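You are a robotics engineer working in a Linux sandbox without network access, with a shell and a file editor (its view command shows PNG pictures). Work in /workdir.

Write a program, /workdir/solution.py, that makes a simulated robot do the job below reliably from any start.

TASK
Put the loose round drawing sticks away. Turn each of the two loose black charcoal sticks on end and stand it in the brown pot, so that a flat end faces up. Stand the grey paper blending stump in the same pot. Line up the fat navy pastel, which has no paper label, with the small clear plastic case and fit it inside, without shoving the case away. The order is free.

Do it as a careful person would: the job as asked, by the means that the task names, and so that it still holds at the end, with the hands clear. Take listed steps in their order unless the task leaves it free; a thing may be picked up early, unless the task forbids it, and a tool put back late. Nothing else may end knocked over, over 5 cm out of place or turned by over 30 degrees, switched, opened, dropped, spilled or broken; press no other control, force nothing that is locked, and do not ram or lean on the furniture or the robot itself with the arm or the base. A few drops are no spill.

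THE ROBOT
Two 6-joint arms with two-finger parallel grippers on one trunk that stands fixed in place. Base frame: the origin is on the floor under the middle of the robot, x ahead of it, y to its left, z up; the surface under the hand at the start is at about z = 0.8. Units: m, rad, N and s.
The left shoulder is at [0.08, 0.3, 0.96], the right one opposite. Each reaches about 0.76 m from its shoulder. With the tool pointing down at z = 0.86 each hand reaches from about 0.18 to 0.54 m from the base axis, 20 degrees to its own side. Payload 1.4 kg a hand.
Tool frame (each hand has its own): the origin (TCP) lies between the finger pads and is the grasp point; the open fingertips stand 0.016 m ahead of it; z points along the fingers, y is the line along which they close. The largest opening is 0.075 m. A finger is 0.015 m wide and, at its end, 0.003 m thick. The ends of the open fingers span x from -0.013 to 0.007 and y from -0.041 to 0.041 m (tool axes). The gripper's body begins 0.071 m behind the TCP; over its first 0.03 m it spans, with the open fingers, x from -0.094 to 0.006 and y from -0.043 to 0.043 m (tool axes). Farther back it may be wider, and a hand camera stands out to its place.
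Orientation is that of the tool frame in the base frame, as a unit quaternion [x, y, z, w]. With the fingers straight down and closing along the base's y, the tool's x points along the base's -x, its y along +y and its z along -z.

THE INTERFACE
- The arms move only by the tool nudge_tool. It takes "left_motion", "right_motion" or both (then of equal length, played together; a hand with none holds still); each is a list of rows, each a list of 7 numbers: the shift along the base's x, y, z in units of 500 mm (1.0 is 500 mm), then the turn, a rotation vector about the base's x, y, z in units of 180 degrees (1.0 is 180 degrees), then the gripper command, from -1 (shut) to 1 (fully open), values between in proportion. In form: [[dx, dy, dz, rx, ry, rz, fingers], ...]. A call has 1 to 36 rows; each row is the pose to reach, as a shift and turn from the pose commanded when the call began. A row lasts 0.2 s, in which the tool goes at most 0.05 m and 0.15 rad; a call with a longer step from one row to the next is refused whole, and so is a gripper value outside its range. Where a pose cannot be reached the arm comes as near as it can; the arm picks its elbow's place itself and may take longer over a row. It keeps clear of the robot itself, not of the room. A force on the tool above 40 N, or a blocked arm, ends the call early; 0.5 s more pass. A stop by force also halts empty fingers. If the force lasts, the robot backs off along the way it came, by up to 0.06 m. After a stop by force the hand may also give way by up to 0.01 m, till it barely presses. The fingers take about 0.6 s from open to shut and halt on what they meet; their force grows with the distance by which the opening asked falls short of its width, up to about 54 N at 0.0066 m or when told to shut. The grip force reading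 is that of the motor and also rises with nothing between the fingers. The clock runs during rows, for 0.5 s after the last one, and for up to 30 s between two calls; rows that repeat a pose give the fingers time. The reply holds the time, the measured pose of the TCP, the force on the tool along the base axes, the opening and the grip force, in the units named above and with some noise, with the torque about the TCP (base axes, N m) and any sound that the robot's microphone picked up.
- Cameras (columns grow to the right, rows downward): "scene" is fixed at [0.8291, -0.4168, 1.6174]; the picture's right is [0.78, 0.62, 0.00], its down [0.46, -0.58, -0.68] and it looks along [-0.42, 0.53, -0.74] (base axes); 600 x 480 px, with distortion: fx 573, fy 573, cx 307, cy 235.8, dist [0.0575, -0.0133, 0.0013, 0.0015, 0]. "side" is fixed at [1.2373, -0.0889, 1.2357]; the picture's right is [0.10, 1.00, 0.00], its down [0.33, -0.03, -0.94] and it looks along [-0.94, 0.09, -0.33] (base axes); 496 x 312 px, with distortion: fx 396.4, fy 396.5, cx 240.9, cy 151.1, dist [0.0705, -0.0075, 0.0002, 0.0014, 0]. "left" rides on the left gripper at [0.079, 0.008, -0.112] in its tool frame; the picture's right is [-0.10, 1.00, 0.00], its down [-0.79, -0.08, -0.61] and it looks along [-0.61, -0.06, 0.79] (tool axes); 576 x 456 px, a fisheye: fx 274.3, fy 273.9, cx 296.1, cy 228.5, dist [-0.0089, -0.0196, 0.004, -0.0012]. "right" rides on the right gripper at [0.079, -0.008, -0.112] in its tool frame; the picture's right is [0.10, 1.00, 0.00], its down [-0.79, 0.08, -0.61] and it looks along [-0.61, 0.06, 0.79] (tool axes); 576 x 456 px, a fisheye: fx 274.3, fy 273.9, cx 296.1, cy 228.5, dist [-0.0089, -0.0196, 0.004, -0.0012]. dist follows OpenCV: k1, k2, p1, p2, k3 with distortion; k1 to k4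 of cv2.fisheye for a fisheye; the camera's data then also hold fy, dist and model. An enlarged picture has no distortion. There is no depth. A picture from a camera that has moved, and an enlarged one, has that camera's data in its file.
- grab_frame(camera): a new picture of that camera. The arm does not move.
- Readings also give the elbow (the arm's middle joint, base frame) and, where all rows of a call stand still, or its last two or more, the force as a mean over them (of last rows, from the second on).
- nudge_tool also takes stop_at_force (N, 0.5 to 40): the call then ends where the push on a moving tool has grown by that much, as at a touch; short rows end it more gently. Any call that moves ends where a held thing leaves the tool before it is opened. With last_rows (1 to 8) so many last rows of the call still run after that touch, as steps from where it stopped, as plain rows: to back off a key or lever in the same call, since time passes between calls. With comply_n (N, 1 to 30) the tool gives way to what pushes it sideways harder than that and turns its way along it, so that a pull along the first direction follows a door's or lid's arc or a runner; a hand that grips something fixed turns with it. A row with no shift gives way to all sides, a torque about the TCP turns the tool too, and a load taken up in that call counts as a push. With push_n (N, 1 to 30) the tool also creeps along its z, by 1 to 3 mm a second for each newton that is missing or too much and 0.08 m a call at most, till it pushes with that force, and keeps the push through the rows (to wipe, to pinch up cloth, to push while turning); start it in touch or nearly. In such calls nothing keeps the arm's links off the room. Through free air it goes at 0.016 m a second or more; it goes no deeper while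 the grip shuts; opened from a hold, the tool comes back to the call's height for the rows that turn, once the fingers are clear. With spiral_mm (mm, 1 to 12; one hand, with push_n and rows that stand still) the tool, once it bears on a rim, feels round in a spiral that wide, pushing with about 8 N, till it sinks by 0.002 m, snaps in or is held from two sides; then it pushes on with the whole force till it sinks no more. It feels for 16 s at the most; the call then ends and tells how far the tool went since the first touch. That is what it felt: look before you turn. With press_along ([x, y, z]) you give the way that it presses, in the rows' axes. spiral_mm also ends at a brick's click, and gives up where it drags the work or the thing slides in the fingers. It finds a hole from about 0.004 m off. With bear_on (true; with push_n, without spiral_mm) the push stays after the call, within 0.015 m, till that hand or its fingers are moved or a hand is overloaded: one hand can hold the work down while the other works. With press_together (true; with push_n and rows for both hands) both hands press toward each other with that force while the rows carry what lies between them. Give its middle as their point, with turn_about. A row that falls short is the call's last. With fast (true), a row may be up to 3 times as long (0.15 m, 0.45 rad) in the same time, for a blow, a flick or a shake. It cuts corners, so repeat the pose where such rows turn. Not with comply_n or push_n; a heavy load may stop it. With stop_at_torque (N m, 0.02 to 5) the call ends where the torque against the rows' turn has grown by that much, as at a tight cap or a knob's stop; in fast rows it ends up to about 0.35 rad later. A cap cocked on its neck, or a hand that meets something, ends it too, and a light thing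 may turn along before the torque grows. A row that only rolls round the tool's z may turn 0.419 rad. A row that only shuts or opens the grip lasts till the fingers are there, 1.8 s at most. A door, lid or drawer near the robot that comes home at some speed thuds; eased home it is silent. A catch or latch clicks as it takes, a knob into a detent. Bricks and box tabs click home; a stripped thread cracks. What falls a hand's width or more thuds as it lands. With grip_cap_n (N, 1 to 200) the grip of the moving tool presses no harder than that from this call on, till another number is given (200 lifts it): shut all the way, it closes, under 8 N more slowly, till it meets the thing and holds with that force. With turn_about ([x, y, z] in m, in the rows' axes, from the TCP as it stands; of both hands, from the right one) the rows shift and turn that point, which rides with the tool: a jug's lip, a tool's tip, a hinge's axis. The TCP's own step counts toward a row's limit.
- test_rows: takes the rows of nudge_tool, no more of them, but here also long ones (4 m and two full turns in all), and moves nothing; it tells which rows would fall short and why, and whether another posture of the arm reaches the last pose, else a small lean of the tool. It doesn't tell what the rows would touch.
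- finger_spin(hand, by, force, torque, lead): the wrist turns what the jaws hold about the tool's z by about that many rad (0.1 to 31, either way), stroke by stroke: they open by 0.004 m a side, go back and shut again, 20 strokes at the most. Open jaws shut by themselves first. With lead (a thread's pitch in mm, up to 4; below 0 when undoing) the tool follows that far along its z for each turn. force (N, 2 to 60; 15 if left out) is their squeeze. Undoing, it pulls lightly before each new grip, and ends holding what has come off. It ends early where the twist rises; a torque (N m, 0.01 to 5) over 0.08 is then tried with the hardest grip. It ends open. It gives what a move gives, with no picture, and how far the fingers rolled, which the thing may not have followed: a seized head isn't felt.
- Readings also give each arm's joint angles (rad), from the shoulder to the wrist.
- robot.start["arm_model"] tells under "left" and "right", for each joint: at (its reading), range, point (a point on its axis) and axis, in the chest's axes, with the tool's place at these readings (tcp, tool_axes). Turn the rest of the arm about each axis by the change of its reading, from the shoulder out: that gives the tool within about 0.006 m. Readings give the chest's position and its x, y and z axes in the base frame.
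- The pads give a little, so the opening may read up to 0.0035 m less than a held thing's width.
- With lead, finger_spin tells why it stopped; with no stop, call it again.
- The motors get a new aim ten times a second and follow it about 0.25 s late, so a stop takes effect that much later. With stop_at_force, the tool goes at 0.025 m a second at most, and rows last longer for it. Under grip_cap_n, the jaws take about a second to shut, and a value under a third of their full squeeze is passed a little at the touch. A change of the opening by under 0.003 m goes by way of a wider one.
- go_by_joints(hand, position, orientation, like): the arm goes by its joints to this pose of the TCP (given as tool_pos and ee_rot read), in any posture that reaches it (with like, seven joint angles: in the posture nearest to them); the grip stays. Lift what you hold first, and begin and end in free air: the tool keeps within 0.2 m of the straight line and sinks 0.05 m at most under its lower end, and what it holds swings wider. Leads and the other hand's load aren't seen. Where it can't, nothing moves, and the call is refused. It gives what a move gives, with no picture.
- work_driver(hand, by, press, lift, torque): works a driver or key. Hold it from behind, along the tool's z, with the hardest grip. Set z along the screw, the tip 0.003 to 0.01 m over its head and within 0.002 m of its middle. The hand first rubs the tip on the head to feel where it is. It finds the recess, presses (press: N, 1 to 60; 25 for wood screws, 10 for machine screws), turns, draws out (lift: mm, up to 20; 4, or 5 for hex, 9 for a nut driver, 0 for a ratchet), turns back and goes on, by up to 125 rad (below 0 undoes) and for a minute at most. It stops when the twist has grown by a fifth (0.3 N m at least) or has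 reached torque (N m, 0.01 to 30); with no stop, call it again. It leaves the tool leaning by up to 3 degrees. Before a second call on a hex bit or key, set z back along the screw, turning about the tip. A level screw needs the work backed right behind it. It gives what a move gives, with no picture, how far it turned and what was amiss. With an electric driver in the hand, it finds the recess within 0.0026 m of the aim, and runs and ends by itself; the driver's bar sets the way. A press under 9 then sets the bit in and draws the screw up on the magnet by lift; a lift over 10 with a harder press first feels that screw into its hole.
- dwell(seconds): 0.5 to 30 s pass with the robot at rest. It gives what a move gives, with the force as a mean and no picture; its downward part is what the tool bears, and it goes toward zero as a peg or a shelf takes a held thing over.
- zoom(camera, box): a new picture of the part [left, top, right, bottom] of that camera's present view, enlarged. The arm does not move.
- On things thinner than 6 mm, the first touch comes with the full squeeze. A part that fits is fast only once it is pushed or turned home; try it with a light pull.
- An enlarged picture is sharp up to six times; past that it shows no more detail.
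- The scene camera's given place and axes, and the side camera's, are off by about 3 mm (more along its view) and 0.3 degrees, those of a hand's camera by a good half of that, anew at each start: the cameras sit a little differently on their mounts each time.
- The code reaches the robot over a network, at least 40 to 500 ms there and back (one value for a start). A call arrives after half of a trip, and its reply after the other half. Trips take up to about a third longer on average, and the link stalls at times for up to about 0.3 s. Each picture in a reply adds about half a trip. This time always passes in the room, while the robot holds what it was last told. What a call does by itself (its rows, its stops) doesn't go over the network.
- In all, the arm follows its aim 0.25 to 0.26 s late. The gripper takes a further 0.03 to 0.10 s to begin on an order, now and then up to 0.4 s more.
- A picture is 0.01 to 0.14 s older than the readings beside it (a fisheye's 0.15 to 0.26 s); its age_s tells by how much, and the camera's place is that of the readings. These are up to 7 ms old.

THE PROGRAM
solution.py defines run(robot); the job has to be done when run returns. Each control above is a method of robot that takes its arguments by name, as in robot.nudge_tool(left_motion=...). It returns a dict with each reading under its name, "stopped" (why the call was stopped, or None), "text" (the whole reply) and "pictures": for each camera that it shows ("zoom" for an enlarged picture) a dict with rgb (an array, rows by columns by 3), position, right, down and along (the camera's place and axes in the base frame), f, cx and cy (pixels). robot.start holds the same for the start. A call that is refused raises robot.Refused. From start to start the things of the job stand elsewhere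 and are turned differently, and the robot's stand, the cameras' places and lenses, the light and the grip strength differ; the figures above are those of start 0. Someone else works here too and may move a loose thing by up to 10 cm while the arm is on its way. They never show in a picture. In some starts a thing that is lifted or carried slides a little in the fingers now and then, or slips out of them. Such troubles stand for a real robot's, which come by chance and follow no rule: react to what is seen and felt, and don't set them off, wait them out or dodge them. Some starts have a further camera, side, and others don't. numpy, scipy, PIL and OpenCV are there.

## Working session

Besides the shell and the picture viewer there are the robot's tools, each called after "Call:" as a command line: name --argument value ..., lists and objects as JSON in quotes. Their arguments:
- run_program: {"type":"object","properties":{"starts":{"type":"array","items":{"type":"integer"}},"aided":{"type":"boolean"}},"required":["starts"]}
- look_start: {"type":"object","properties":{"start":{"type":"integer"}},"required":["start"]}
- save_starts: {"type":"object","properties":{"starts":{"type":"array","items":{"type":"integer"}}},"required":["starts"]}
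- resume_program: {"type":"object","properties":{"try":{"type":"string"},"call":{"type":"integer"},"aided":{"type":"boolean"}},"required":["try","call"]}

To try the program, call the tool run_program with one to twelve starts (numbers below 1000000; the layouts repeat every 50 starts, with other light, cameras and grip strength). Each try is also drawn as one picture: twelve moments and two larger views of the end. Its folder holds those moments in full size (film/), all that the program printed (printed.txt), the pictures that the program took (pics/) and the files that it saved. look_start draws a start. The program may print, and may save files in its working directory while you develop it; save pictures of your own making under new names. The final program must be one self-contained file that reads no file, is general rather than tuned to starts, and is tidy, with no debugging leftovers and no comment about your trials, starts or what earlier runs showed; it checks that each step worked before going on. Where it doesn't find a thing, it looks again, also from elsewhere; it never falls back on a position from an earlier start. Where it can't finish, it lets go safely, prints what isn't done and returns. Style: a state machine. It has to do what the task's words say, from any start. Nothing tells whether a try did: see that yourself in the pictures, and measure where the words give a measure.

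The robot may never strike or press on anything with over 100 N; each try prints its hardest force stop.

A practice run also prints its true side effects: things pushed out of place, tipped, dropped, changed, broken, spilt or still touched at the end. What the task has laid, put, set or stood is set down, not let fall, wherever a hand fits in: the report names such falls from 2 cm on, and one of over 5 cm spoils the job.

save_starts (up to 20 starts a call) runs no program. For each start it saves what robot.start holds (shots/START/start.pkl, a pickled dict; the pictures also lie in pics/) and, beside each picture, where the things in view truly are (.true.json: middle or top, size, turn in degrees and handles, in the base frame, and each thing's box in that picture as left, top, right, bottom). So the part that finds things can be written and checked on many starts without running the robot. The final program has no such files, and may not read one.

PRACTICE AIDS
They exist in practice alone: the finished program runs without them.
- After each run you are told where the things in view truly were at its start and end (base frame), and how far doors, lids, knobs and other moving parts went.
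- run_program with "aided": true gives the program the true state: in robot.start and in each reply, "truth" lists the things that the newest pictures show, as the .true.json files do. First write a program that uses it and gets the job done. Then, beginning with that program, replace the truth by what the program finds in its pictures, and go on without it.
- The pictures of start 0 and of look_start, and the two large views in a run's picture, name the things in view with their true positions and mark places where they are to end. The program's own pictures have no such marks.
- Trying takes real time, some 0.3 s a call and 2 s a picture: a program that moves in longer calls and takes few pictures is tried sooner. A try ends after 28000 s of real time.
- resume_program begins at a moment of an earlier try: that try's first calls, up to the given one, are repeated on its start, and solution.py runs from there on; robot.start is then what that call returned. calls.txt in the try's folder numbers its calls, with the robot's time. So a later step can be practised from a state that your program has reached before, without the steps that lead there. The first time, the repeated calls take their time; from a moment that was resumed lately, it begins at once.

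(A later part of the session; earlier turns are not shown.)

Call:
resume_program --try "038_start317" --call 17

```text
start 317: the program ran to its end; ended at 308 s after 241 calls; force stops 0; side effects: none; picture: runs/047_start317/film.png
truly, at the start (base frame, m): charcoal stick middle [0.503, 0.033, 0.805], turned -58.0 degrees; brush water pot middle [0.762, 0.044, 0.842], turned -7.0 degrees; charcoal stick middle [0.404, -0.025, 0.805], turned 54.0 degrees; paper blending stump middle [0.336, 0.155, 0.807], turned -114.0 degrees; fat pastel middle [0.299, -0.052, 0.811], turned 85.0 degrees; clear case top [0.377, -0.187, 0.804], turned -120.0 degrees; clear pastel case middle [0.377, -0.187, 0.813], turned -120.0 degrees; blue working pastel middle [0.594, 0.249, 0.812], turned -7.0 degrees; red working pastel middle [0.606, 0.285, 0.812], turned -1.0 degrees; pastel dish middle [0.6, 0.23, 0.807], turned -94.0 degrees; yellow working pastel middle [0.606, 0.213, 0.812], turned -1.0 degrees; green working pastel middle [0.594, 0.177, 0.812], turned -7.0 degrees; square pastel middle [0.56, -0.504, 0.815], turned -90.0 degrees; sanguine pastel pencil middle [0.64, 0.42, 0.804], turned -2.0 degrees; square pastel middle [0.58, -0.504, 0.815], turned -89.0 degrees; indigo pastel pencil middle [0.64, 0.455, 0.804], turned 2.0 degrees
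truly, at the end (base frame, m): charcoal stick middle [0.503, 0.033, 0.805], turned -58.0 degrees; brush water pot middle [0.762, 0.044, 0.842], turned -7.0 degrees; charcoal stick middle [0.404, -0.025, 0.805], turned 54.0 degrees; paper blending stump middle [0.336, 0.155, 0.807], turned -114.0 degrees; fat pastel middle [0.299, -0.052, 0.811], turned 85.0 degrees; clear case top [0.377, -0.187, 0.804], turned -120.0 degrees; clear pastel case middle [0.377, -0.187, 0.813], turned -120.0 degrees; green working pastel middle [0.594, 0.177, 0.812], turned -7.0 degrees; yellow working pastel middle [0.606, 0.213, 0.812], turned -1.0 degrees; pastel dish middle [0.6, 0.23, 0.807], turned -94.0 degrees; blue working pastel middle [0.594, 0.249, 0.812], turned -7.0 degrees; red working pastel middle [0.606, 0.285, 0.812], turned -1.0 degrees; thick pastel middle [0.725, 0.22, 0.809], turned -70.0 degrees; square pastel middle [0.56, -0.504, 0.815], turned -90.0 degrees; square pastel middle [0.56, -0.551, 0.815], turned -90.0 degrees; square pastel middle [0.58, -0.504, 0.815], turned -89.0 degrees
25 24.6 24.6 24.6 24.6 24.6 | then 24.6 24.6 24.6 24.6 24.6 24.6
18 17.7 17.7 17.7 17.7 17.7 | then 17.7 17.7 17.7 17.7 17.7 17.7
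15 14.7 14.7 14.7 14.7 14.7 | then 14.7 14.7 14.7 14.7 14.7 14.7
14 13.8 13.8 13.8 13.8 13.8 | then 13.8 13.8 13.8 13.8 13.8 13.8
13 12.6 12.6 12.6 12.6 12.6 | then 12.6 12.6 12.6 12.6 12.6 12.6
12 11.7 11.7 11.7 11.7 11.7 | then 11.7 11.7 11.7 11.7 11.7 11.7
11 10.8 10.8 10.8 10.8 10.8 | then 10.8 10.8 10.8 10.8 10.8 10.8
10 9.4 10.3 10.3 10.3 10.3 | then 10.3 10.3 10.3 10.3 10.3 10.3
9 8.7 9.4 9.2 8.0 8.3 | then 8.3 8.3 8.3 8.3 8.3 8.3
8 8.5 9.0 7.6 7.4 9.0 | then 9.0 9.0 9.0 9.0 9.0 9.0
6 5.7 5.5 5.1 6.2 6.2 | then 6.2 6.2 6.2 6.2 6.2 6.2
4 4.6 3.0 4.1 4.1 4.4 | then 4.4 4.4 4.4 4.4 4.4 4.4
2 3.0 1.8 1.6 0.9 2.1 | then 2.1 2.1 2.1 2.1 2.1 2.1
cap20 20 20.2 | then 20.2 20.2 20.2 20.2 20.2 20.2
cap20 12 17.5 | then 11.5 11.5 11.5 11.5 11.5 11.5
cap20 9 10.8 | then 13.6 10.3 10.3 13.1/2 9.7 9.7
cap20 6 5.5 | then 5.5 5.5 5.5 5.5 5.5 5.5
```

```bash
cd /workdir && cat > solution.py <<'E'
import numpy as np
def run(robot):
    rng=np.random.default_rng(1); s='left'
    def go(gaps,cap): return robot.nudge_tool(**{s+'_motion':[[0,0,0,0,0,0,2*float(g)/75-1] for i,g in enumerate(gaps)]},grip_cap_n=cap)
    f=lambda r:'%.1f'%(1000*r[s+'_finger_gap'])+('/%.0f'%r[s+'_grasp_force'] if r[s+'_grasp_force']>0.5 else '')
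    for a in (11,10.5,10,9.5,9,8,7,0):
        o=[]
        for i in range(7):
            go([rng.uniform(35,41)],200); o.append(f(go([a],200)))
        print('stump',a,*o)
    s='right'
    for start,a in ((38,9),(14,9),(14,7),(12,8),(11,7.5),(11,7),(3,7),(3,12)):
        o=[]
        for i in range(7):
            go([20],200); go([start],200); o.append(f(go([a],200)))
        print('empty',start,a,*o)
E
```

```text
(no output)
```

Call:
resume_program --try "038_start317" --call 92

```text
start 317: the program ran to its end; ended at 490 s after 280 calls; force stops 0; side effects: charcoal broken; stump is still touched; picture: runs/048_start317/film.png
truly, at the start (base frame, m): charcoal stick middle [0.503, 0.033, 0.805], turned -58.0 degrees; brush water pot middle [0.762, 0.044, 0.842], turned -7.0 degrees; charcoal stick middle [0.404, -0.025, 0.805], turned 54.0 degrees; paper blending stump middle [0.336, 0.155, 0.807], turned -114.0 degrees; fat pastel middle [0.299, -0.052, 0.811], turned 85.0 degrees; clear case top [0.377, -0.187, 0.804], turned -120.0 degrees; clear pastel case middle [0.377, -0.187, 0.813], turned -120.0 degrees; blue working pastel middle [0.594, 0.249, 0.812], turned -7.0 degrees; red working pastel middle [0.606, 0.285, 0.812], turned -1.0 degrees; pastel dish middle [0.6, 0.23, 0.807], turned -94.0 degrees; yellow working pastel middle [0.606, 0.213, 0.812], turned -1.0 degrees; green working pastel middle [0.594, 0.177, 0.812], turned -7.0 degrees; square pastel middle [0.56, -0.504, 0.815], turned -90.0 degrees; sanguine pastel pencil middle [0.64, 0.42, 0.804], turned -2.0 degrees; square pastel middle [0.58, -0.504, 0.815], turned -89.0 degrees; indigo pastel pencil middle [0.64, 0.455, 0.804], turned 2.0 degrees
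truly, at the end (base frame, m): charcoal stick middle [0.739, 0.05, 0.866], turned 171.0 degrees; brush water pot middle [0.762, 0.044, 0.842], turned -7.0 degrees; charcoal stick middle [7.796, -188.597, -60.0], turned 56.0 degrees; paper blending stump middle [0.34, 0.16, 0.807], turned -115.0 degrees; fat pastel middle [0.299, -0.052, 0.811], turned 85.0 degrees; clear case top [0.377, -0.187, 0.804], turned -120.0 degrees; green working pastel middle [0.594, 0.177, 0.812], turned -7.0 degrees; yellow working pastel middle [0.606, 0.213, 0.812], turned -1.0 degrees; pastel dish middle [0.6, 0.23, 0.807], turned -94.0 degrees; blue working pastel middle [0.594, 0.249, 0.812], turned -7.0 degrees; clear pastel case middle [0.377, -0.187, 0.813], turned -120.0 degrees; red working pastel middle [0.606, 0.285, 0.812], turned -1.0 degrees; square pastel middle [0.56, -0.504, 0.815], turned -90.0 degrees; square pastel middle [0.56, -0.551, 0.815], turned -90.0 degrees; square pastel middle [0.58, -0.504, 0.815], turned -89.0 degrees; square pastel middle [0.56, -0.598, 0.815], turned -89.0 degrees
stump 11 13.1/22 13.1/25 13.1/25 13.1/26 13.1/26 13.1/23 13.1/25
stump 10.5 13.1/26 13.1/26 13.1/28 13.1/27 13.1/26 13.1/26 13.1/29
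stump 10 12.9/36 12.9/38 12.9/38 12.9/37 12.9/38 12.9/37 12.9/35
stump 9.5 12.9/40 12.9/39 12.9/38 12.9/39 12.9/40 13.1/38 12.9/40
stump 9 12.9/36 12.9/36 12.9/37 12.9/42 12.9/36 12.9/37 12.9/36
stump 8 12.6/60 12.9/60 12.9/60 12.9/60 12.6/60 12.6/60 12.6/60
stump 7 12.6/60 12.9/60 12.9/60 12.9/60 12.9/60 12.9/61 12.9/60
stump 0 12.6/60 12.6/60 12.9/60 12.9/60 12.9/60 12.9/60 12.9/60
empty 38 9 9.4 9.2 8.3 8.3 8.7 9.4 8.7
empty 14 9 9.4 9.0 9.9 9.7 9.4 9.0 9.9
empty 14 7 7.8 7.8 7.6 7.4 6.9 7.6 7.1
empty 12 8 8.3 8.3 8.5 7.4 8.3 8.3 8.5
empty 11 7.5 7.1 8.0 7.4 6.7 7.1 7.4 6.7
empty 11 7 7.1 6.2 6.7 6.2 6.4 6.9 6.7
empty 3 7 6.9 7.8 7.1 6.9 7.6 7.8 7.4
empty 3 12 11.7 11.5 12.2 11.5 12.0 12.2 12.2
```

```bash
cd /workdir && cat > solution.py <<'E'
import numpy as np
def run(robot):
    side='left'; rng=np.random.default_rng(1)
    def go(gaps,cap): return robot.nudge_tool(**{side+'_motion':[[0,0,0,0,0,0,2*float(g)/75-1] for g in gaps]},grip_cap_n=cap)
    G=lambda r:1000*r[side+'_finger_gap']; F=lambda r:r[side+'_grasp_force']
    f=lambda r:'%.0f'%F(r) if F(r)>1 else '(%.1f)'%G(r)
    for a,b,cap in ((11,7.5,200),(11,7,200),(11,6.5,200),(11,6,200),(11.5,8,200),(12.5,7.5,200),(12.5,6.5,200),(10.6,7.4,200),(11,0,20),(10.6,0,20),(11,0,10),(11,7,20)):
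        o=[];g=set()
        for i in range(14):
            go([rng.uniform(16,20)],200); g.add(f(go([a],200)))
            r=go([b],cap); o.append(f(r))
            if 'heard' in r['text']: print(a,b,cap,*o,'BROKE'); return
        print(a,b,cap,*g,':',*o)
E
```

```text
(no output)
```

Call:
resume_program --try "032_start233" --call 54

```text
start 233: the program ran to its end; ended at 545 s after 423 calls; force stops 0; side effects: charcoal broken; bit~0/0 is still touched; picture: runs/049_start233/film.png
truly, at the start (base frame, m): charcoal stick middle [0.513, 0.079, 0.805], turned 86.0 degrees; brush water pot middle [0.744, 0.101, 0.842], turned 21.0 degrees; charcoal stick middle [0.365, 0.088, 0.805], turned -87.0 degrees; paper blending stump middle [0.419, 0.297, 0.807], turned 174.0 degrees; fat pastel middle [0.386, -0.157, 0.811], turned 23.0 degrees; clear case top [0.426, 0.014, 0.804], turned 89.0 degrees; green working pastel middle [0.644, 0.277, 0.812], turned -7.0 degrees; blue working pastel middle [0.644, 0.349, 0.812], turned -7.0 degrees; pastel dish middle [0.65, 0.33, 0.807], turned -94.0 degrees; yellow working pastel middle [0.656, 0.313, 0.812], turned -1.0 degrees; square pastel middle [0.61, -0.451, 0.815], turned -90.0 degrees; red working pastel middle [0.656, 0.385, 0.812], turned -1.0 degrees; square pastel middle [0.63, -0.45, 0.815], turned -90.0 degrees; clear pastel case middle [0.426, 0.014, 0.813], turned 89.0 degrees; square pastel middle [0.61, -0.498, 0.815], turned -89.0 degrees; square pastel middle [0.65, -0.45, 0.815], turned -90.0 degrees
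truly, at the end (base frame, m): charcoal stick middle [0.758, 0.12, 0.866], turned 56.0 degrees; brush water pot middle [0.744, 0.101, 0.842], turned 20.0 degrees; charcoal stick middle [7.855, -188.5, -60.0], turned -87.0 degrees; paper blending stump middle [0.419, 0.297, 0.807], turned 174.0 degrees; fat pastel middle [0.386, -0.157, 0.811], turned 23.0 degrees; clear case top [0.426, 0.014, 0.804], turned 89.0 degrees; clear pastel case middle [0.426, 0.014, 0.813], turned 89.0 degrees; green working pastel middle [0.644, 0.277, 0.812], turned -7.0 degrees; yellow working pastel middle [0.656, 0.313, 0.812], turned -1.0 degrees; pastel dish middle [0.65, 0.33, 0.807], turned -94.0 degrees; blue working pastel middle [0.644, 0.349, 0.812], turned -7.0 degrees; red working pastel middle [0.656, 0.385, 0.812], turned -1.0 degrees; square pastel middle [0.61, -0.451, 0.815], turned -90.0 degrees; square pastel middle [0.61, -0.498, 0.815], turned -89.0 degrees; square pastel middle [0.61, -0.404, 0.815], turned -90.0 degrees; square pastel middle [0.61, -0.544, 0.815], turned -90.0 degrees
11 7.5 200 (10.5) (10.9) (11.2) : 36 36 15 37 11 15 35 12 12 15 12 15 34 12
11 7 200 (10.9) (11.2) (10.5) : 16 36 35 36 12 17 36 35 36 36 12 17 19 36
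11 6.5 200 (10.9) (11.2) : 20 19 18 18 18 20 17 17 18 17 18 18 18 18
11 6 200 (10.9) (11.2) : 39 20 40 21 39 20 25 19 39 19 39 20 39 21
11.5 8 200 (11.9) (11.6) (10.9) (11.2) : 8 34 10 11 34 9 10 33 9 9 7 12 35 10
12.5 7.5 200 (12.9) (12.2) : 15 35 10 14 36 11 15 40 10 15 36 10 15 36
12.5 6.5 200 (12.9) (12.2) (11.9) : 20 19 18 19 18 18 18 18 18 18 18 18 17 18
10.6 7.4 200 (10.9) (10.5) (10.2) : 9 14 37 37 16 34 38 10 37 11 28 11 35 11
11 0 20 (10.9) (11.2) : 16 18 18 19 20 19 19 18 18 18 18 19 18 19
10.6 0 20 (11.2) 17 (10.9) (10.2) : 18 18 18 28 19 39 21 17 28 19 16 17 29 20
11 0 10 29 BROKE
```

```bash
cd /workdir && cat > solution.py <<'E'
import numpy as np
def run(robot):
    rng=np.random.default_rng(1)
    side=min(('left','right'),key=lambda s:robot.start[s+'_tool_pos'][2]) if 'left_tool_pos' in robot.start else 'left'
    def go(gaps,cap): return robot.nudge_tool(**{side+'_motion':[[0,0,0,0,0,0,2*float(g)/75-1] for g in gaps]},grip_cap_n=cap)
    G=lambda r:1000*r[side+'_finger_gap']; F=lambda r:r[side+'_grasp_force']
    f=lambda r:'%.0f'%F(r) if F(r)>1 else '(%.1f)'%G(r)
    for a,b,cap,n in ((11,0,20,50),(11.2,0,20,15),(10.8,0,20,15),(11.4,0,20,15),(11,0,23,15)):
        o=[];g=set()
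        for i in range(n):
            r=go([a],200); g.add(f(r))
            if 'heard' in r['text']: print(a,b,cap,*o,'BROKE first'); return
            r=go([b],cap); o.append(f(r))
            if 'heard' in r['text']: print(a,b,cap,*o,'BROKE'); return
            go([rng.uniform(31,37)],200)
        print(a,b,cap,*g,':',*o)
E
```

```text
(no output)
```

Call:
resume_program --try "038_start317" --call 17

```text
start 317: the program ran to its end; ended at 240 s after 194 calls; force stops 0; side effects: charcoal broken; bit~0/0 is still touched; bit~0/6 is still touched; picture: runs/050_start317/film.png
truly, at the start (base frame, m): charcoal stick middle [0.503, 0.033, 0.805], turned -58.0 degrees; brush water pot middle [0.762, 0.044, 0.842], turned -7.0 degrees; charcoal stick middle [0.404, -0.025, 0.805], turned 54.0 degrees; paper blending stump middle [0.336, 0.155, 0.807], turned -114.0 degrees; fat pastel middle [0.299, -0.052, 0.811], turned 85.0 degrees; clear case top [0.377, -0.187, 0.804], turned -120.0 degrees; clear pastel case middle [0.377, -0.187, 0.813], turned -120.0 degrees; blue working pastel middle [0.594, 0.249, 0.812], turned -7.0 degrees; red working pastel middle [0.606, 0.285, 0.812], turned -1.0 degrees; pastel dish middle [0.6, 0.23, 0.807], turned -94.0 degrees; yellow working pastel middle [0.606, 0.213, 0.812], turned -1.0 degrees; green working pastel middle [0.594, 0.177, 0.812], turned -7.0 degrees; square pastel middle [0.56, -0.504, 0.815], turned -90.0 degrees; sanguine pastel pencil middle [0.64, 0.42, 0.804], turned -2.0 degrees; square pastel middle [0.58, -0.504, 0.815], turned -89.0 degrees; indigo pastel pencil middle [0.64, 0.455, 0.804], turned 2.0 degrees
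truly, at the end (base frame, m): charcoal stick middle [0.503, 0.033, 0.805], turned -58.0 degrees; brush water pot middle [0.762, 0.044, 0.842], turned -7.0 degrees; charcoal stick middle [7.798, -188.598, -60.004], turned 55.0 degrees; paper blending stump middle [0.336, 0.155, 0.807], turned -114.0 degrees; fat pastel middle [0.299, -0.052, 0.811], turned 85.0 degrees; clear case top [0.377, -0.187, 0.804], turned -120.0 degrees; clear pastel case middle [0.377, -0.187, 0.813], turned -120.0 degrees; green working pastel middle [0.594, 0.177, 0.812], turned -7.0 degrees; yellow working pastel middle [0.606, 0.213, 0.812], turned -1.0 degrees; pastel dish middle [0.6, 0.23, 0.807], turned -94.0 degrees; blue working pastel middle [0.594, 0.249, 0.812], turned -7.0 degrees; red working pastel middle [0.606, 0.285, 0.812], turned -1.0 degrees; thick pastel middle [0.725, 0.22, 0.809], turned -70.0 degrees; square pastel middle [0.56, -0.504, 0.815], turned -90.0 degrees; square pastel middle [0.56, -0.551, 0.815], turned -90.0 degrees; square pastel middle [0.58, -0.504, 0.815], turned -89.0 degrees
11 0 20 (11.0) (10.8) (10.6) : 17 18 19 19 21 20 21 21 21 22 23 21 22 21 21 22 21 21 22 22 21 22 22 22 22 22 22 22 16 20 21 21 21 21 22 22 22 21 22 22 22 22 22 22 21 22 22 22 22 21
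11.2 0 20 22 22 22 21 21 21 21 22 21 20 21 21 22 22 60 BROKE
```

```bash
cd /workdir && sed -i 's/for a,b,cap,n in (.*):$/for a,b,cap,n in ((11,5,20,60),(11,6.5,20,30),(11,0,20,150)):/; s/default_rng(1)/default_rng(2)/' solution.py && grep -n "for a,b" solution.py
```

```text
8:    for a,b,cap,n in ((11,5,20,60),(11,6.5,20,30),(11,0,20,150)):
```

Call:
resume_program --try "038_start317" --call 17

```text
start 317: the program ran to its end; ended at 282 s after 233 calls; force stops 0; side effects: charcoal broken; picture: runs/051_start317/film.png
truly, at the start (base frame, m): charcoal stick middle [0.503, 0.033, 0.805], turned -58.0 degrees; brush water pot middle [0.762, 0.044, 0.842], turned -7.0 degrees; charcoal stick middle [0.404, -0.025, 0.805], turned 54.0 degrees; paper blending stump middle [0.336, 0.155, 0.807], turned -114.0 degrees; fat pastel middle [0.299, -0.052, 0.811], turned 85.0 degrees; clear case top [0.377, -0.187, 0.804], turned -120.0 degrees; clear pastel case middle [0.377, -0.187, 0.813], turned -120.0 degrees; blue working pastel middle [0.594, 0.249, 0.812], turned -7.0 degrees; red working pastel middle [0.606, 0.285, 0.812], turned -1.0 degrees; pastel dish middle [0.6, 0.23, 0.807], turned -94.0 degrees; yellow working pastel middle [0.606, 0.213, 0.812], turned -1.0 degrees; green working pastel middle [0.594, 0.177, 0.812], turned -7.0 degrees; square pastel middle [0.56, -0.504, 0.815], turned -90.0 degrees; sanguine pastel pencil middle [0.64, 0.42, 0.804], turned -2.0 degrees; square pastel middle [0.58, -0.504, 0.815], turned -89.0 degrees; indigo pastel pencil middle [0.64, 0.455, 0.804], turned 2.0 degrees
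truly, at the end (base frame, m): charcoal stick middle [0.503, 0.033, 0.805], turned -58.0 degrees; brush water pot middle [0.762, 0.044, 0.842], turned -7.0 degrees; charcoal stick middle [7.796, -188.598, -59.997], turned 55.0 degrees; paper blending stump middle [0.336, 0.155, 0.807], turned -114.0 degrees; fat pastel middle [0.299, -0.052, 0.811], turned 85.0 degrees; clear case top [0.377, -0.187, 0.804], turned -120.0 degrees; clear pastel case middle [0.377, -0.187, 0.813], turned -120.0 degrees; green working pastel middle [0.594, 0.177, 0.812], turned -7.0 degrees; yellow working pastel middle [0.606, 0.213, 0.812], turned -1.0 degrees; pastel dish middle [0.6, 0.23, 0.807], turned -94.0 degrees; blue working pastel middle [0.594, 0.249, 0.812], turned -7.0 degrees; red working pastel middle [0.606, 0.285, 0.812], turned -1.0 degrees; thick pastel middle [0.725, 0.22, 0.809], turned -70.0 degrees; square pastel middle [0.56, -0.504, 0.815], turned -90.0 degrees; square pastel middle [0.56, -0.551, 0.815], turned -90.0 degrees; square pastel middle [0.58, -0.504, 0.815], turned -89.0 degrees
11 5 20 (11.0) (10.6) (10.8) : 17 18 19 17 18 19 20 20 20 20 21 21 20 22 22 22 21 21 21 22 21 22 22 23 22 22 22 23 22 22 22 21 23 22 22 21 22 22 22 21 21 22 22 21 22 21 21 22 21 22 21 22 22 23 23 22 22 22 22 22
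11 6.5 20 22 22 22 22 22 22 22 21 22 22 22 23 23 22 22 22 23 (6.0) BROKE
```

```bash
cd /workdir && cat > solution.py <<'E'
import numpy as np
from collections import defaultdict
def run(robot):
    rng=np.random.default_rng(3); side='left'; T=[0]
    def go(gaps,cap):
        r=robot.nudge_tool(**{side+'_motion':[[0,0,0,0,0,0,2*float(g)/75-1] for g in gaps]},grip_cap_n=cap); r['dt']=r['time']-T[0]; T[0]=r['time']; return r
    G=lambda r:1000*r[side+'_finger_gap']; F=lambda r:r[side+'_grasp_force']
    H=defaultdict(list); D=[]
    for i in range(260):
        a=go([11],200)
        if 'heard' in a['text']: print('BROKE first',i); break
        r=go([0 if i%2 else 5],20); H['%.1f'%G(a)].append(F(r)); D.append((a['dt'],r['dt']))
        if F(r)>25 or F(r)<12 or 'heard' in r['text']: print(i,'start %.1f dt %.2f -> %.1f/%.0f dt %.2f'%(G(a),a['dt'],G(r),F(r),r['dt']),'BROKE' if 'heard' in r['text'] else '')
        if 'heard' in r['text']: break
        o=go([rng.uniform(31,37)],200)
        if 'heard' in o['text']: print('BROKE opening',i); break
    for k,v in sorted(H.items()): print(k,len(v),np.round(np.percentile(v,[0,10,50,90,100])))
    print('dt',np.round(np.percentile(D[1:],[0,10,50,90,97,100],axis=0).T,2))
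E
```

```text
(no output)
```

Call:
resume_program --try "032_start233" --call 54

```text
start 233: the program ran to its end; ended at 932 s after 780 calls; force stops 0; side effects: none; picture: runs/052_start233/film.png
truly, at the start (base frame, m): charcoal stick middle [0.513, 0.079, 0.805], turned 86.0 degrees; brush water pot middle [0.744, 0.101, 0.842], turned 21.0 degrees; charcoal stick middle [0.365, 0.088, 0.805], turned -87.0 degrees; paper blending stump middle [0.419, 0.297, 0.807], turned 174.0 degrees; fat pastel middle [0.386, -0.157, 0.811], turned 23.0 degrees; clear case top [0.426, 0.014, 0.804], turned 89.0 degrees; green working pastel middle [0.644, 0.277, 0.812], turned -7.0 degrees; blue working pastel middle [0.644, 0.349, 0.812], turned -7.0 degrees; pastel dish middle [0.65, 0.33, 0.807], turned -94.0 degrees; yellow working pastel middle [0.656, 0.313, 0.812], turned -1.0 degrees; square pastel middle [0.61, -0.451, 0.815], turned -90.0 degrees; red working pastel middle [0.656, 0.385, 0.812], turned -1.0 degrees; square pastel middle [0.63, -0.45, 0.815], turned -90.0 degrees; clear pastel case middle [0.426, 0.014, 0.813], turned 89.0 degrees; square pastel middle [0.61, -0.498, 0.815], turned -89.0 degrees; square pastel middle [0.65, -0.45, 0.815], turned -90.0 degrees
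truly, at the end (base frame, m): charcoal stick middle [0.758, 0.12, 0.866], turned 56.0 degrees; brush water pot middle [0.744, 0.101, 0.842], turned 20.0 degrees; charcoal stick middle [0.356, 0.084, 0.805], turned -88.0 degrees; paper blending stump middle [0.419, 0.297, 0.807], turned 174.0 degrees; fat pastel middle [0.386, -0.157, 0.811], turned 23.0 degrees; clear case top [0.426, 0.014, 0.804], turned 89.0 degrees; clear pastel case middle [0.426, 0.014, 0.813], turned 89.0 degrees; green working pastel middle [0.644, 0.277, 0.812], turned -7.0 degrees; yellow working pastel middle [0.656, 0.313, 0.812], turned -1.0 degrees; pastel dish middle [0.65, 0.33, 0.807], turned -94.0 degrees; blue working pastel middle [0.644, 0.349, 0.812], turned -7.0 degrees; red working pastel middle [0.656, 0.385, 0.812], turned -1.0 degrees; square pastel middle [0.61, -0.451, 0.815], turned -90.0 degrees; square pastel middle [0.61, -0.498, 0.815], turned -89.0 degrees; square pastel middle [0.61, -0.404, 0.815], turned -90.0 degrees; square pastel middle [0.61, -0.544, 0.815], turned -90.0 degrees
10.9 1 [18. 18. 18. 18. 18.]
11.2 259 [15. 16. 17. 18. 18.]
dt [[1.   1.   1.   1.1  1.2  1.5 ]
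 [0.8  1.   1.1  1.3  1.53 1.6 ]]
```

Call:
resume_program --try "038_start317" --call 17

```text
start 317: the program ran to its end; ended at 878 s after 780 calls; force stops 0; side effects: none; picture: runs/053_start317/film.png
truly, at the start (base frame, m): charcoal stick middle [0.503, 0.033, 0.805], turned -58.0 degrees; brush water pot middle [0.762, 0.044, 0.842], turned -7.0 degrees; charcoal stick middle [0.404, -0.025, 0.805], turned 54.0 degrees; paper blending stump middle [0.336, 0.155, 0.807], turned -114.0 degrees; fat pastel middle [0.299, -0.052, 0.811], turned 85.0 degrees; clear case top [0.377, -0.187, 0.804], turned -120.0 degrees; clear pastel case middle [0.377, -0.187, 0.813], turned -120.0 degrees; blue working pastel middle [0.594, 0.249, 0.812], turned -7.0 degrees; red working pastel middle [0.606, 0.285, 0.812], turned -1.0 degrees; pastel dish middle [0.6, 0.23, 0.807], turned -94.0 degrees; yellow working pastel middle [0.606, 0.213, 0.812], turned -1.0 degrees; green working pastel middle [0.594, 0.177, 0.812], turned -7.0 degrees; square pastel middle [0.56, -0.504, 0.815], turned -90.0 degrees; sanguine pastel pencil middle [0.64, 0.42, 0.804], turned -2.0 degrees; square pastel middle [0.58, -0.504, 0.815], turned -89.0 degrees; indigo pastel pencil middle [0.64, 0.455, 0.804], turned 2.0 degrees
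truly, at the end (base frame, m): charcoal stick middle [0.503, 0.033, 0.805], turned -58.0 degrees; brush water pot middle [0.762, 0.044, 0.842], turned -7.0 degrees; charcoal stick middle [0.393, -0.046, 0.805], turned 61.0 degrees; paper blending stump middle [0.336, 0.155, 0.807], turned -114.0 degrees; fat pastel middle [0.299, -0.052, 0.811], turned 85.0 degrees; clear case top [0.377, -0.187, 0.804], turned -120.0 degrees; clear pastel case middle [0.377, -0.187, 0.813], turned -120.0 degrees; green working pastel middle [0.594, 0.177, 0.812], turned -7.0 degrees; yellow working pastel middle [0.606, 0.213, 0.812], turned -1.0 degrees; pastel dish middle [0.6, 0.23, 0.807], turned -94.0 degrees; blue working pastel middle [0.594, 0.249, 0.812], turned -7.0 degrees; red working pastel middle [0.606, 0.285, 0.812], turned -1.0 degrees; thick pastel middle [0.725, 0.22, 0.809], turned -70.0 degrees; square pastel middle [0.56, -0.504, 0.815], turned -90.0 degrees; square pastel middle [0.56, -0.551, 0.815], turned -90.0 degrees; square pastel middle [0.58, -0.504, 0.815], turned -89.0 degrees
t 0.90 
202 start 10.3 dt 1.10 -> 4.6/0 dt 1.00 
203 start 11.0 dt 1.00 -> 0.0/11 dt 1.10 
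204 start 10.3 dt 1.10 -> 4.6/0 dt 1.10 
205 start 11.0 dt 1.10 -> 0.0/11 dt 1.10 
206 start 10.3 dt 1.10 -> 4.6/0 dt 1.10 
207 start 11.0 dt 1.00 -> 0.0/0 dt 1.10 
208 start 10.3 dt 1.00 -> 4.6/0 dt 0.90 
209 start 11.0 dt 1.00 -> 0.0/10 dt 1.30 
210 start 10.3 dt 1.10 -> 4.6/0 dt 1.00 
211 start 11.0 dt 1.10 -> 0.0/10 dt 1.30 
212 start 10.3 dt 1.10 -> 4.6/0 dt 0.90 
214 start 10.3 dt 1.10 -> 4.6/0 dt 0.90 
216 start 10.3 dt 1.00 -> 4.6/0 dt 1.10 
217 start 11.0 dt 1.10 -> 0.0/8 dt 1.00 
218 start 10.3 dt 1.10 -> 4.6/0 dt 0.90 
219 start 11.3 dt 1.10 -> 0.0/8 dt 1.10 
220 start 10.6 dt 1.10 -> 4.8/0 dt 0.90 
221 start 11.3 dt 1.00 -> 0.0/6 dt 1.10 
222 start 10.6 dt 1.10 -> 4.8/0 dt 1.10 
223 start 11.3 dt 1.10 -> 0.0/3 dt 1.10 
224 start 10.6 dt 1.00 -> 4.8/0 dt 0.90 
225 start 11.3 dt 1.00 -> 0.0/6 dt 1.30 
226 start 10.6 dt 1.10 -> 4.8/0 dt 1.00 
227 start 11.3 dt 1.10 -> 0.0/5 dt 1.00 
228 start 10.6 dt 1.00 -> 4.8/0 dt 1.10 
230 start 10.6 dt 1.10 -> 4.8/0 dt 0.90 
231 start 10.3 dt 1.10 -> 0.0/27 dt 1.50 
232 start 10.6 dt 1.10 -> 4.8/0 dt 1.10 
233 start 11.3 dt 1.00 -> 0.0/7 dt 1.10 
234 start 10.6 dt 1.00 -> 4.8/0 dt 1.10 
235 start 11.3 dt 1.10 -> 0.0/3 dt 1.20 
236 start 10.3 dt 1.00 -> 4.6/0 dt 1.10 
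237 start 11.0 dt 1.60 -> 0.0/4 dt 1.20 
238 start 10.3 dt 1.10 -> 4.6/0 dt 1.00 
239 start 11.3 dt 1.10 -> 0.0/7 dt 1.20 
240 start 10.6 dt 1.10 -> 4.8/0 dt 1.00 
241 start 11.3 dt 1.10 -> 0.0/7 dt 1.20 
242 start 10.6 dt 1.10 -> 4.8/0 dt 1.00 
243 start 11.3 dt 1.10 -> 0.0/6 dt 1.40 
244 start 10.6 dt 1.10 -> 4.8/0 dt 1.10 
245 start 11.3 dt 1.10 -> 0.0/5 dt 1.10 
246 start 10.3 dt 1.10 -> 4.8/0 dt 1.00 
247 start 11.3 dt 1.10 -> 0.0/8 dt 1.20 
248 start 10.3 dt 1.10 -> 4.6/0 dt 1.10 
249 start 11.3 dt 1.10 -> 0.0/8 dt 1.10 
250 start 10.6 dt 1.10 -> 4.8/0 dt 1.10 
251 start 11.3 dt 1.00 -> 0.0/0 dt 1.10 
252 start 10.6 dt 1.10 -> 4.8/0 dt 1.10 
253 start 11.5 dt 1.10 -> 0.0/4 dt 1.20 
254 start 10.6 dt 1.10 -> 4.8/0 dt 1.00 
255 start 11.5 dt 1.50 -> 0.0/4 dt 1.00 
256 start 10.3 dt 1.10 -> 4.6/0 dt 1.00 
257 start 11.0 dt 1.10 -> 0.0/0 dt 1.00 
258 start 10.3 dt 1.10 -> 4.6/0 dt 1.10 
259 start 11.3 dt 1.10 -> 0.0/8 dt 1.30 
10.3 45 [ 0.  0.  0.  0. 27.]
10.6 91 [ 0.  0. 22. 23. 24.]
10.8 56 [ 0. 20. 22. 22. 23.]
11.0 34 [ 0.  4. 11. 16. 19.]
11.3 31 [ 0.  3.  7.  9. 10.]
11.5 3 [0. 1. 4. 4. 4.]
dt [[1.  1.  1.1 1.1 1.3 1.6]
 [0.8 0.9 1.1 1.2 1.3 1.5]]
```

```bash
cd /workdir/runs/053_start317 && head -12 printed.txt
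```

```text
123 start 11.5 dt 1.10 -> 0.0/0 dt 1.30 
124 start 10.8 dt 1.00 -> 5.3/0 dt 1.10 
126 start 10.6 dt 1.10 -> 5.1/0 dt 1.00 
128 start 10.6 dt 1.10 -> 4.8/0 dt 1.00 
129 start 10.3 dt 1.10 -> 0.0/26 dt 1.10 
130 start 10.6 dt 1.10 -> 4.8/0 dt 1.00 
131 start 11.3 dt 1.10 -> 0.0/6 dt 1.30 
132 start 10.3 dt 1.10 -> 4.6/0 dt 1.10 
133 start 11.0 dt 1.00 -> 0.0/11 dt 1.30 
134 start 10.6 dt 1.10 -> 4.8/0 dt 1.00 
135 start 11.3 dt 1.10 -> 0.0/7 dt 1.20 
136 start 10.6 dt 1.30 -> 4.6/0 dt 0.90 
```

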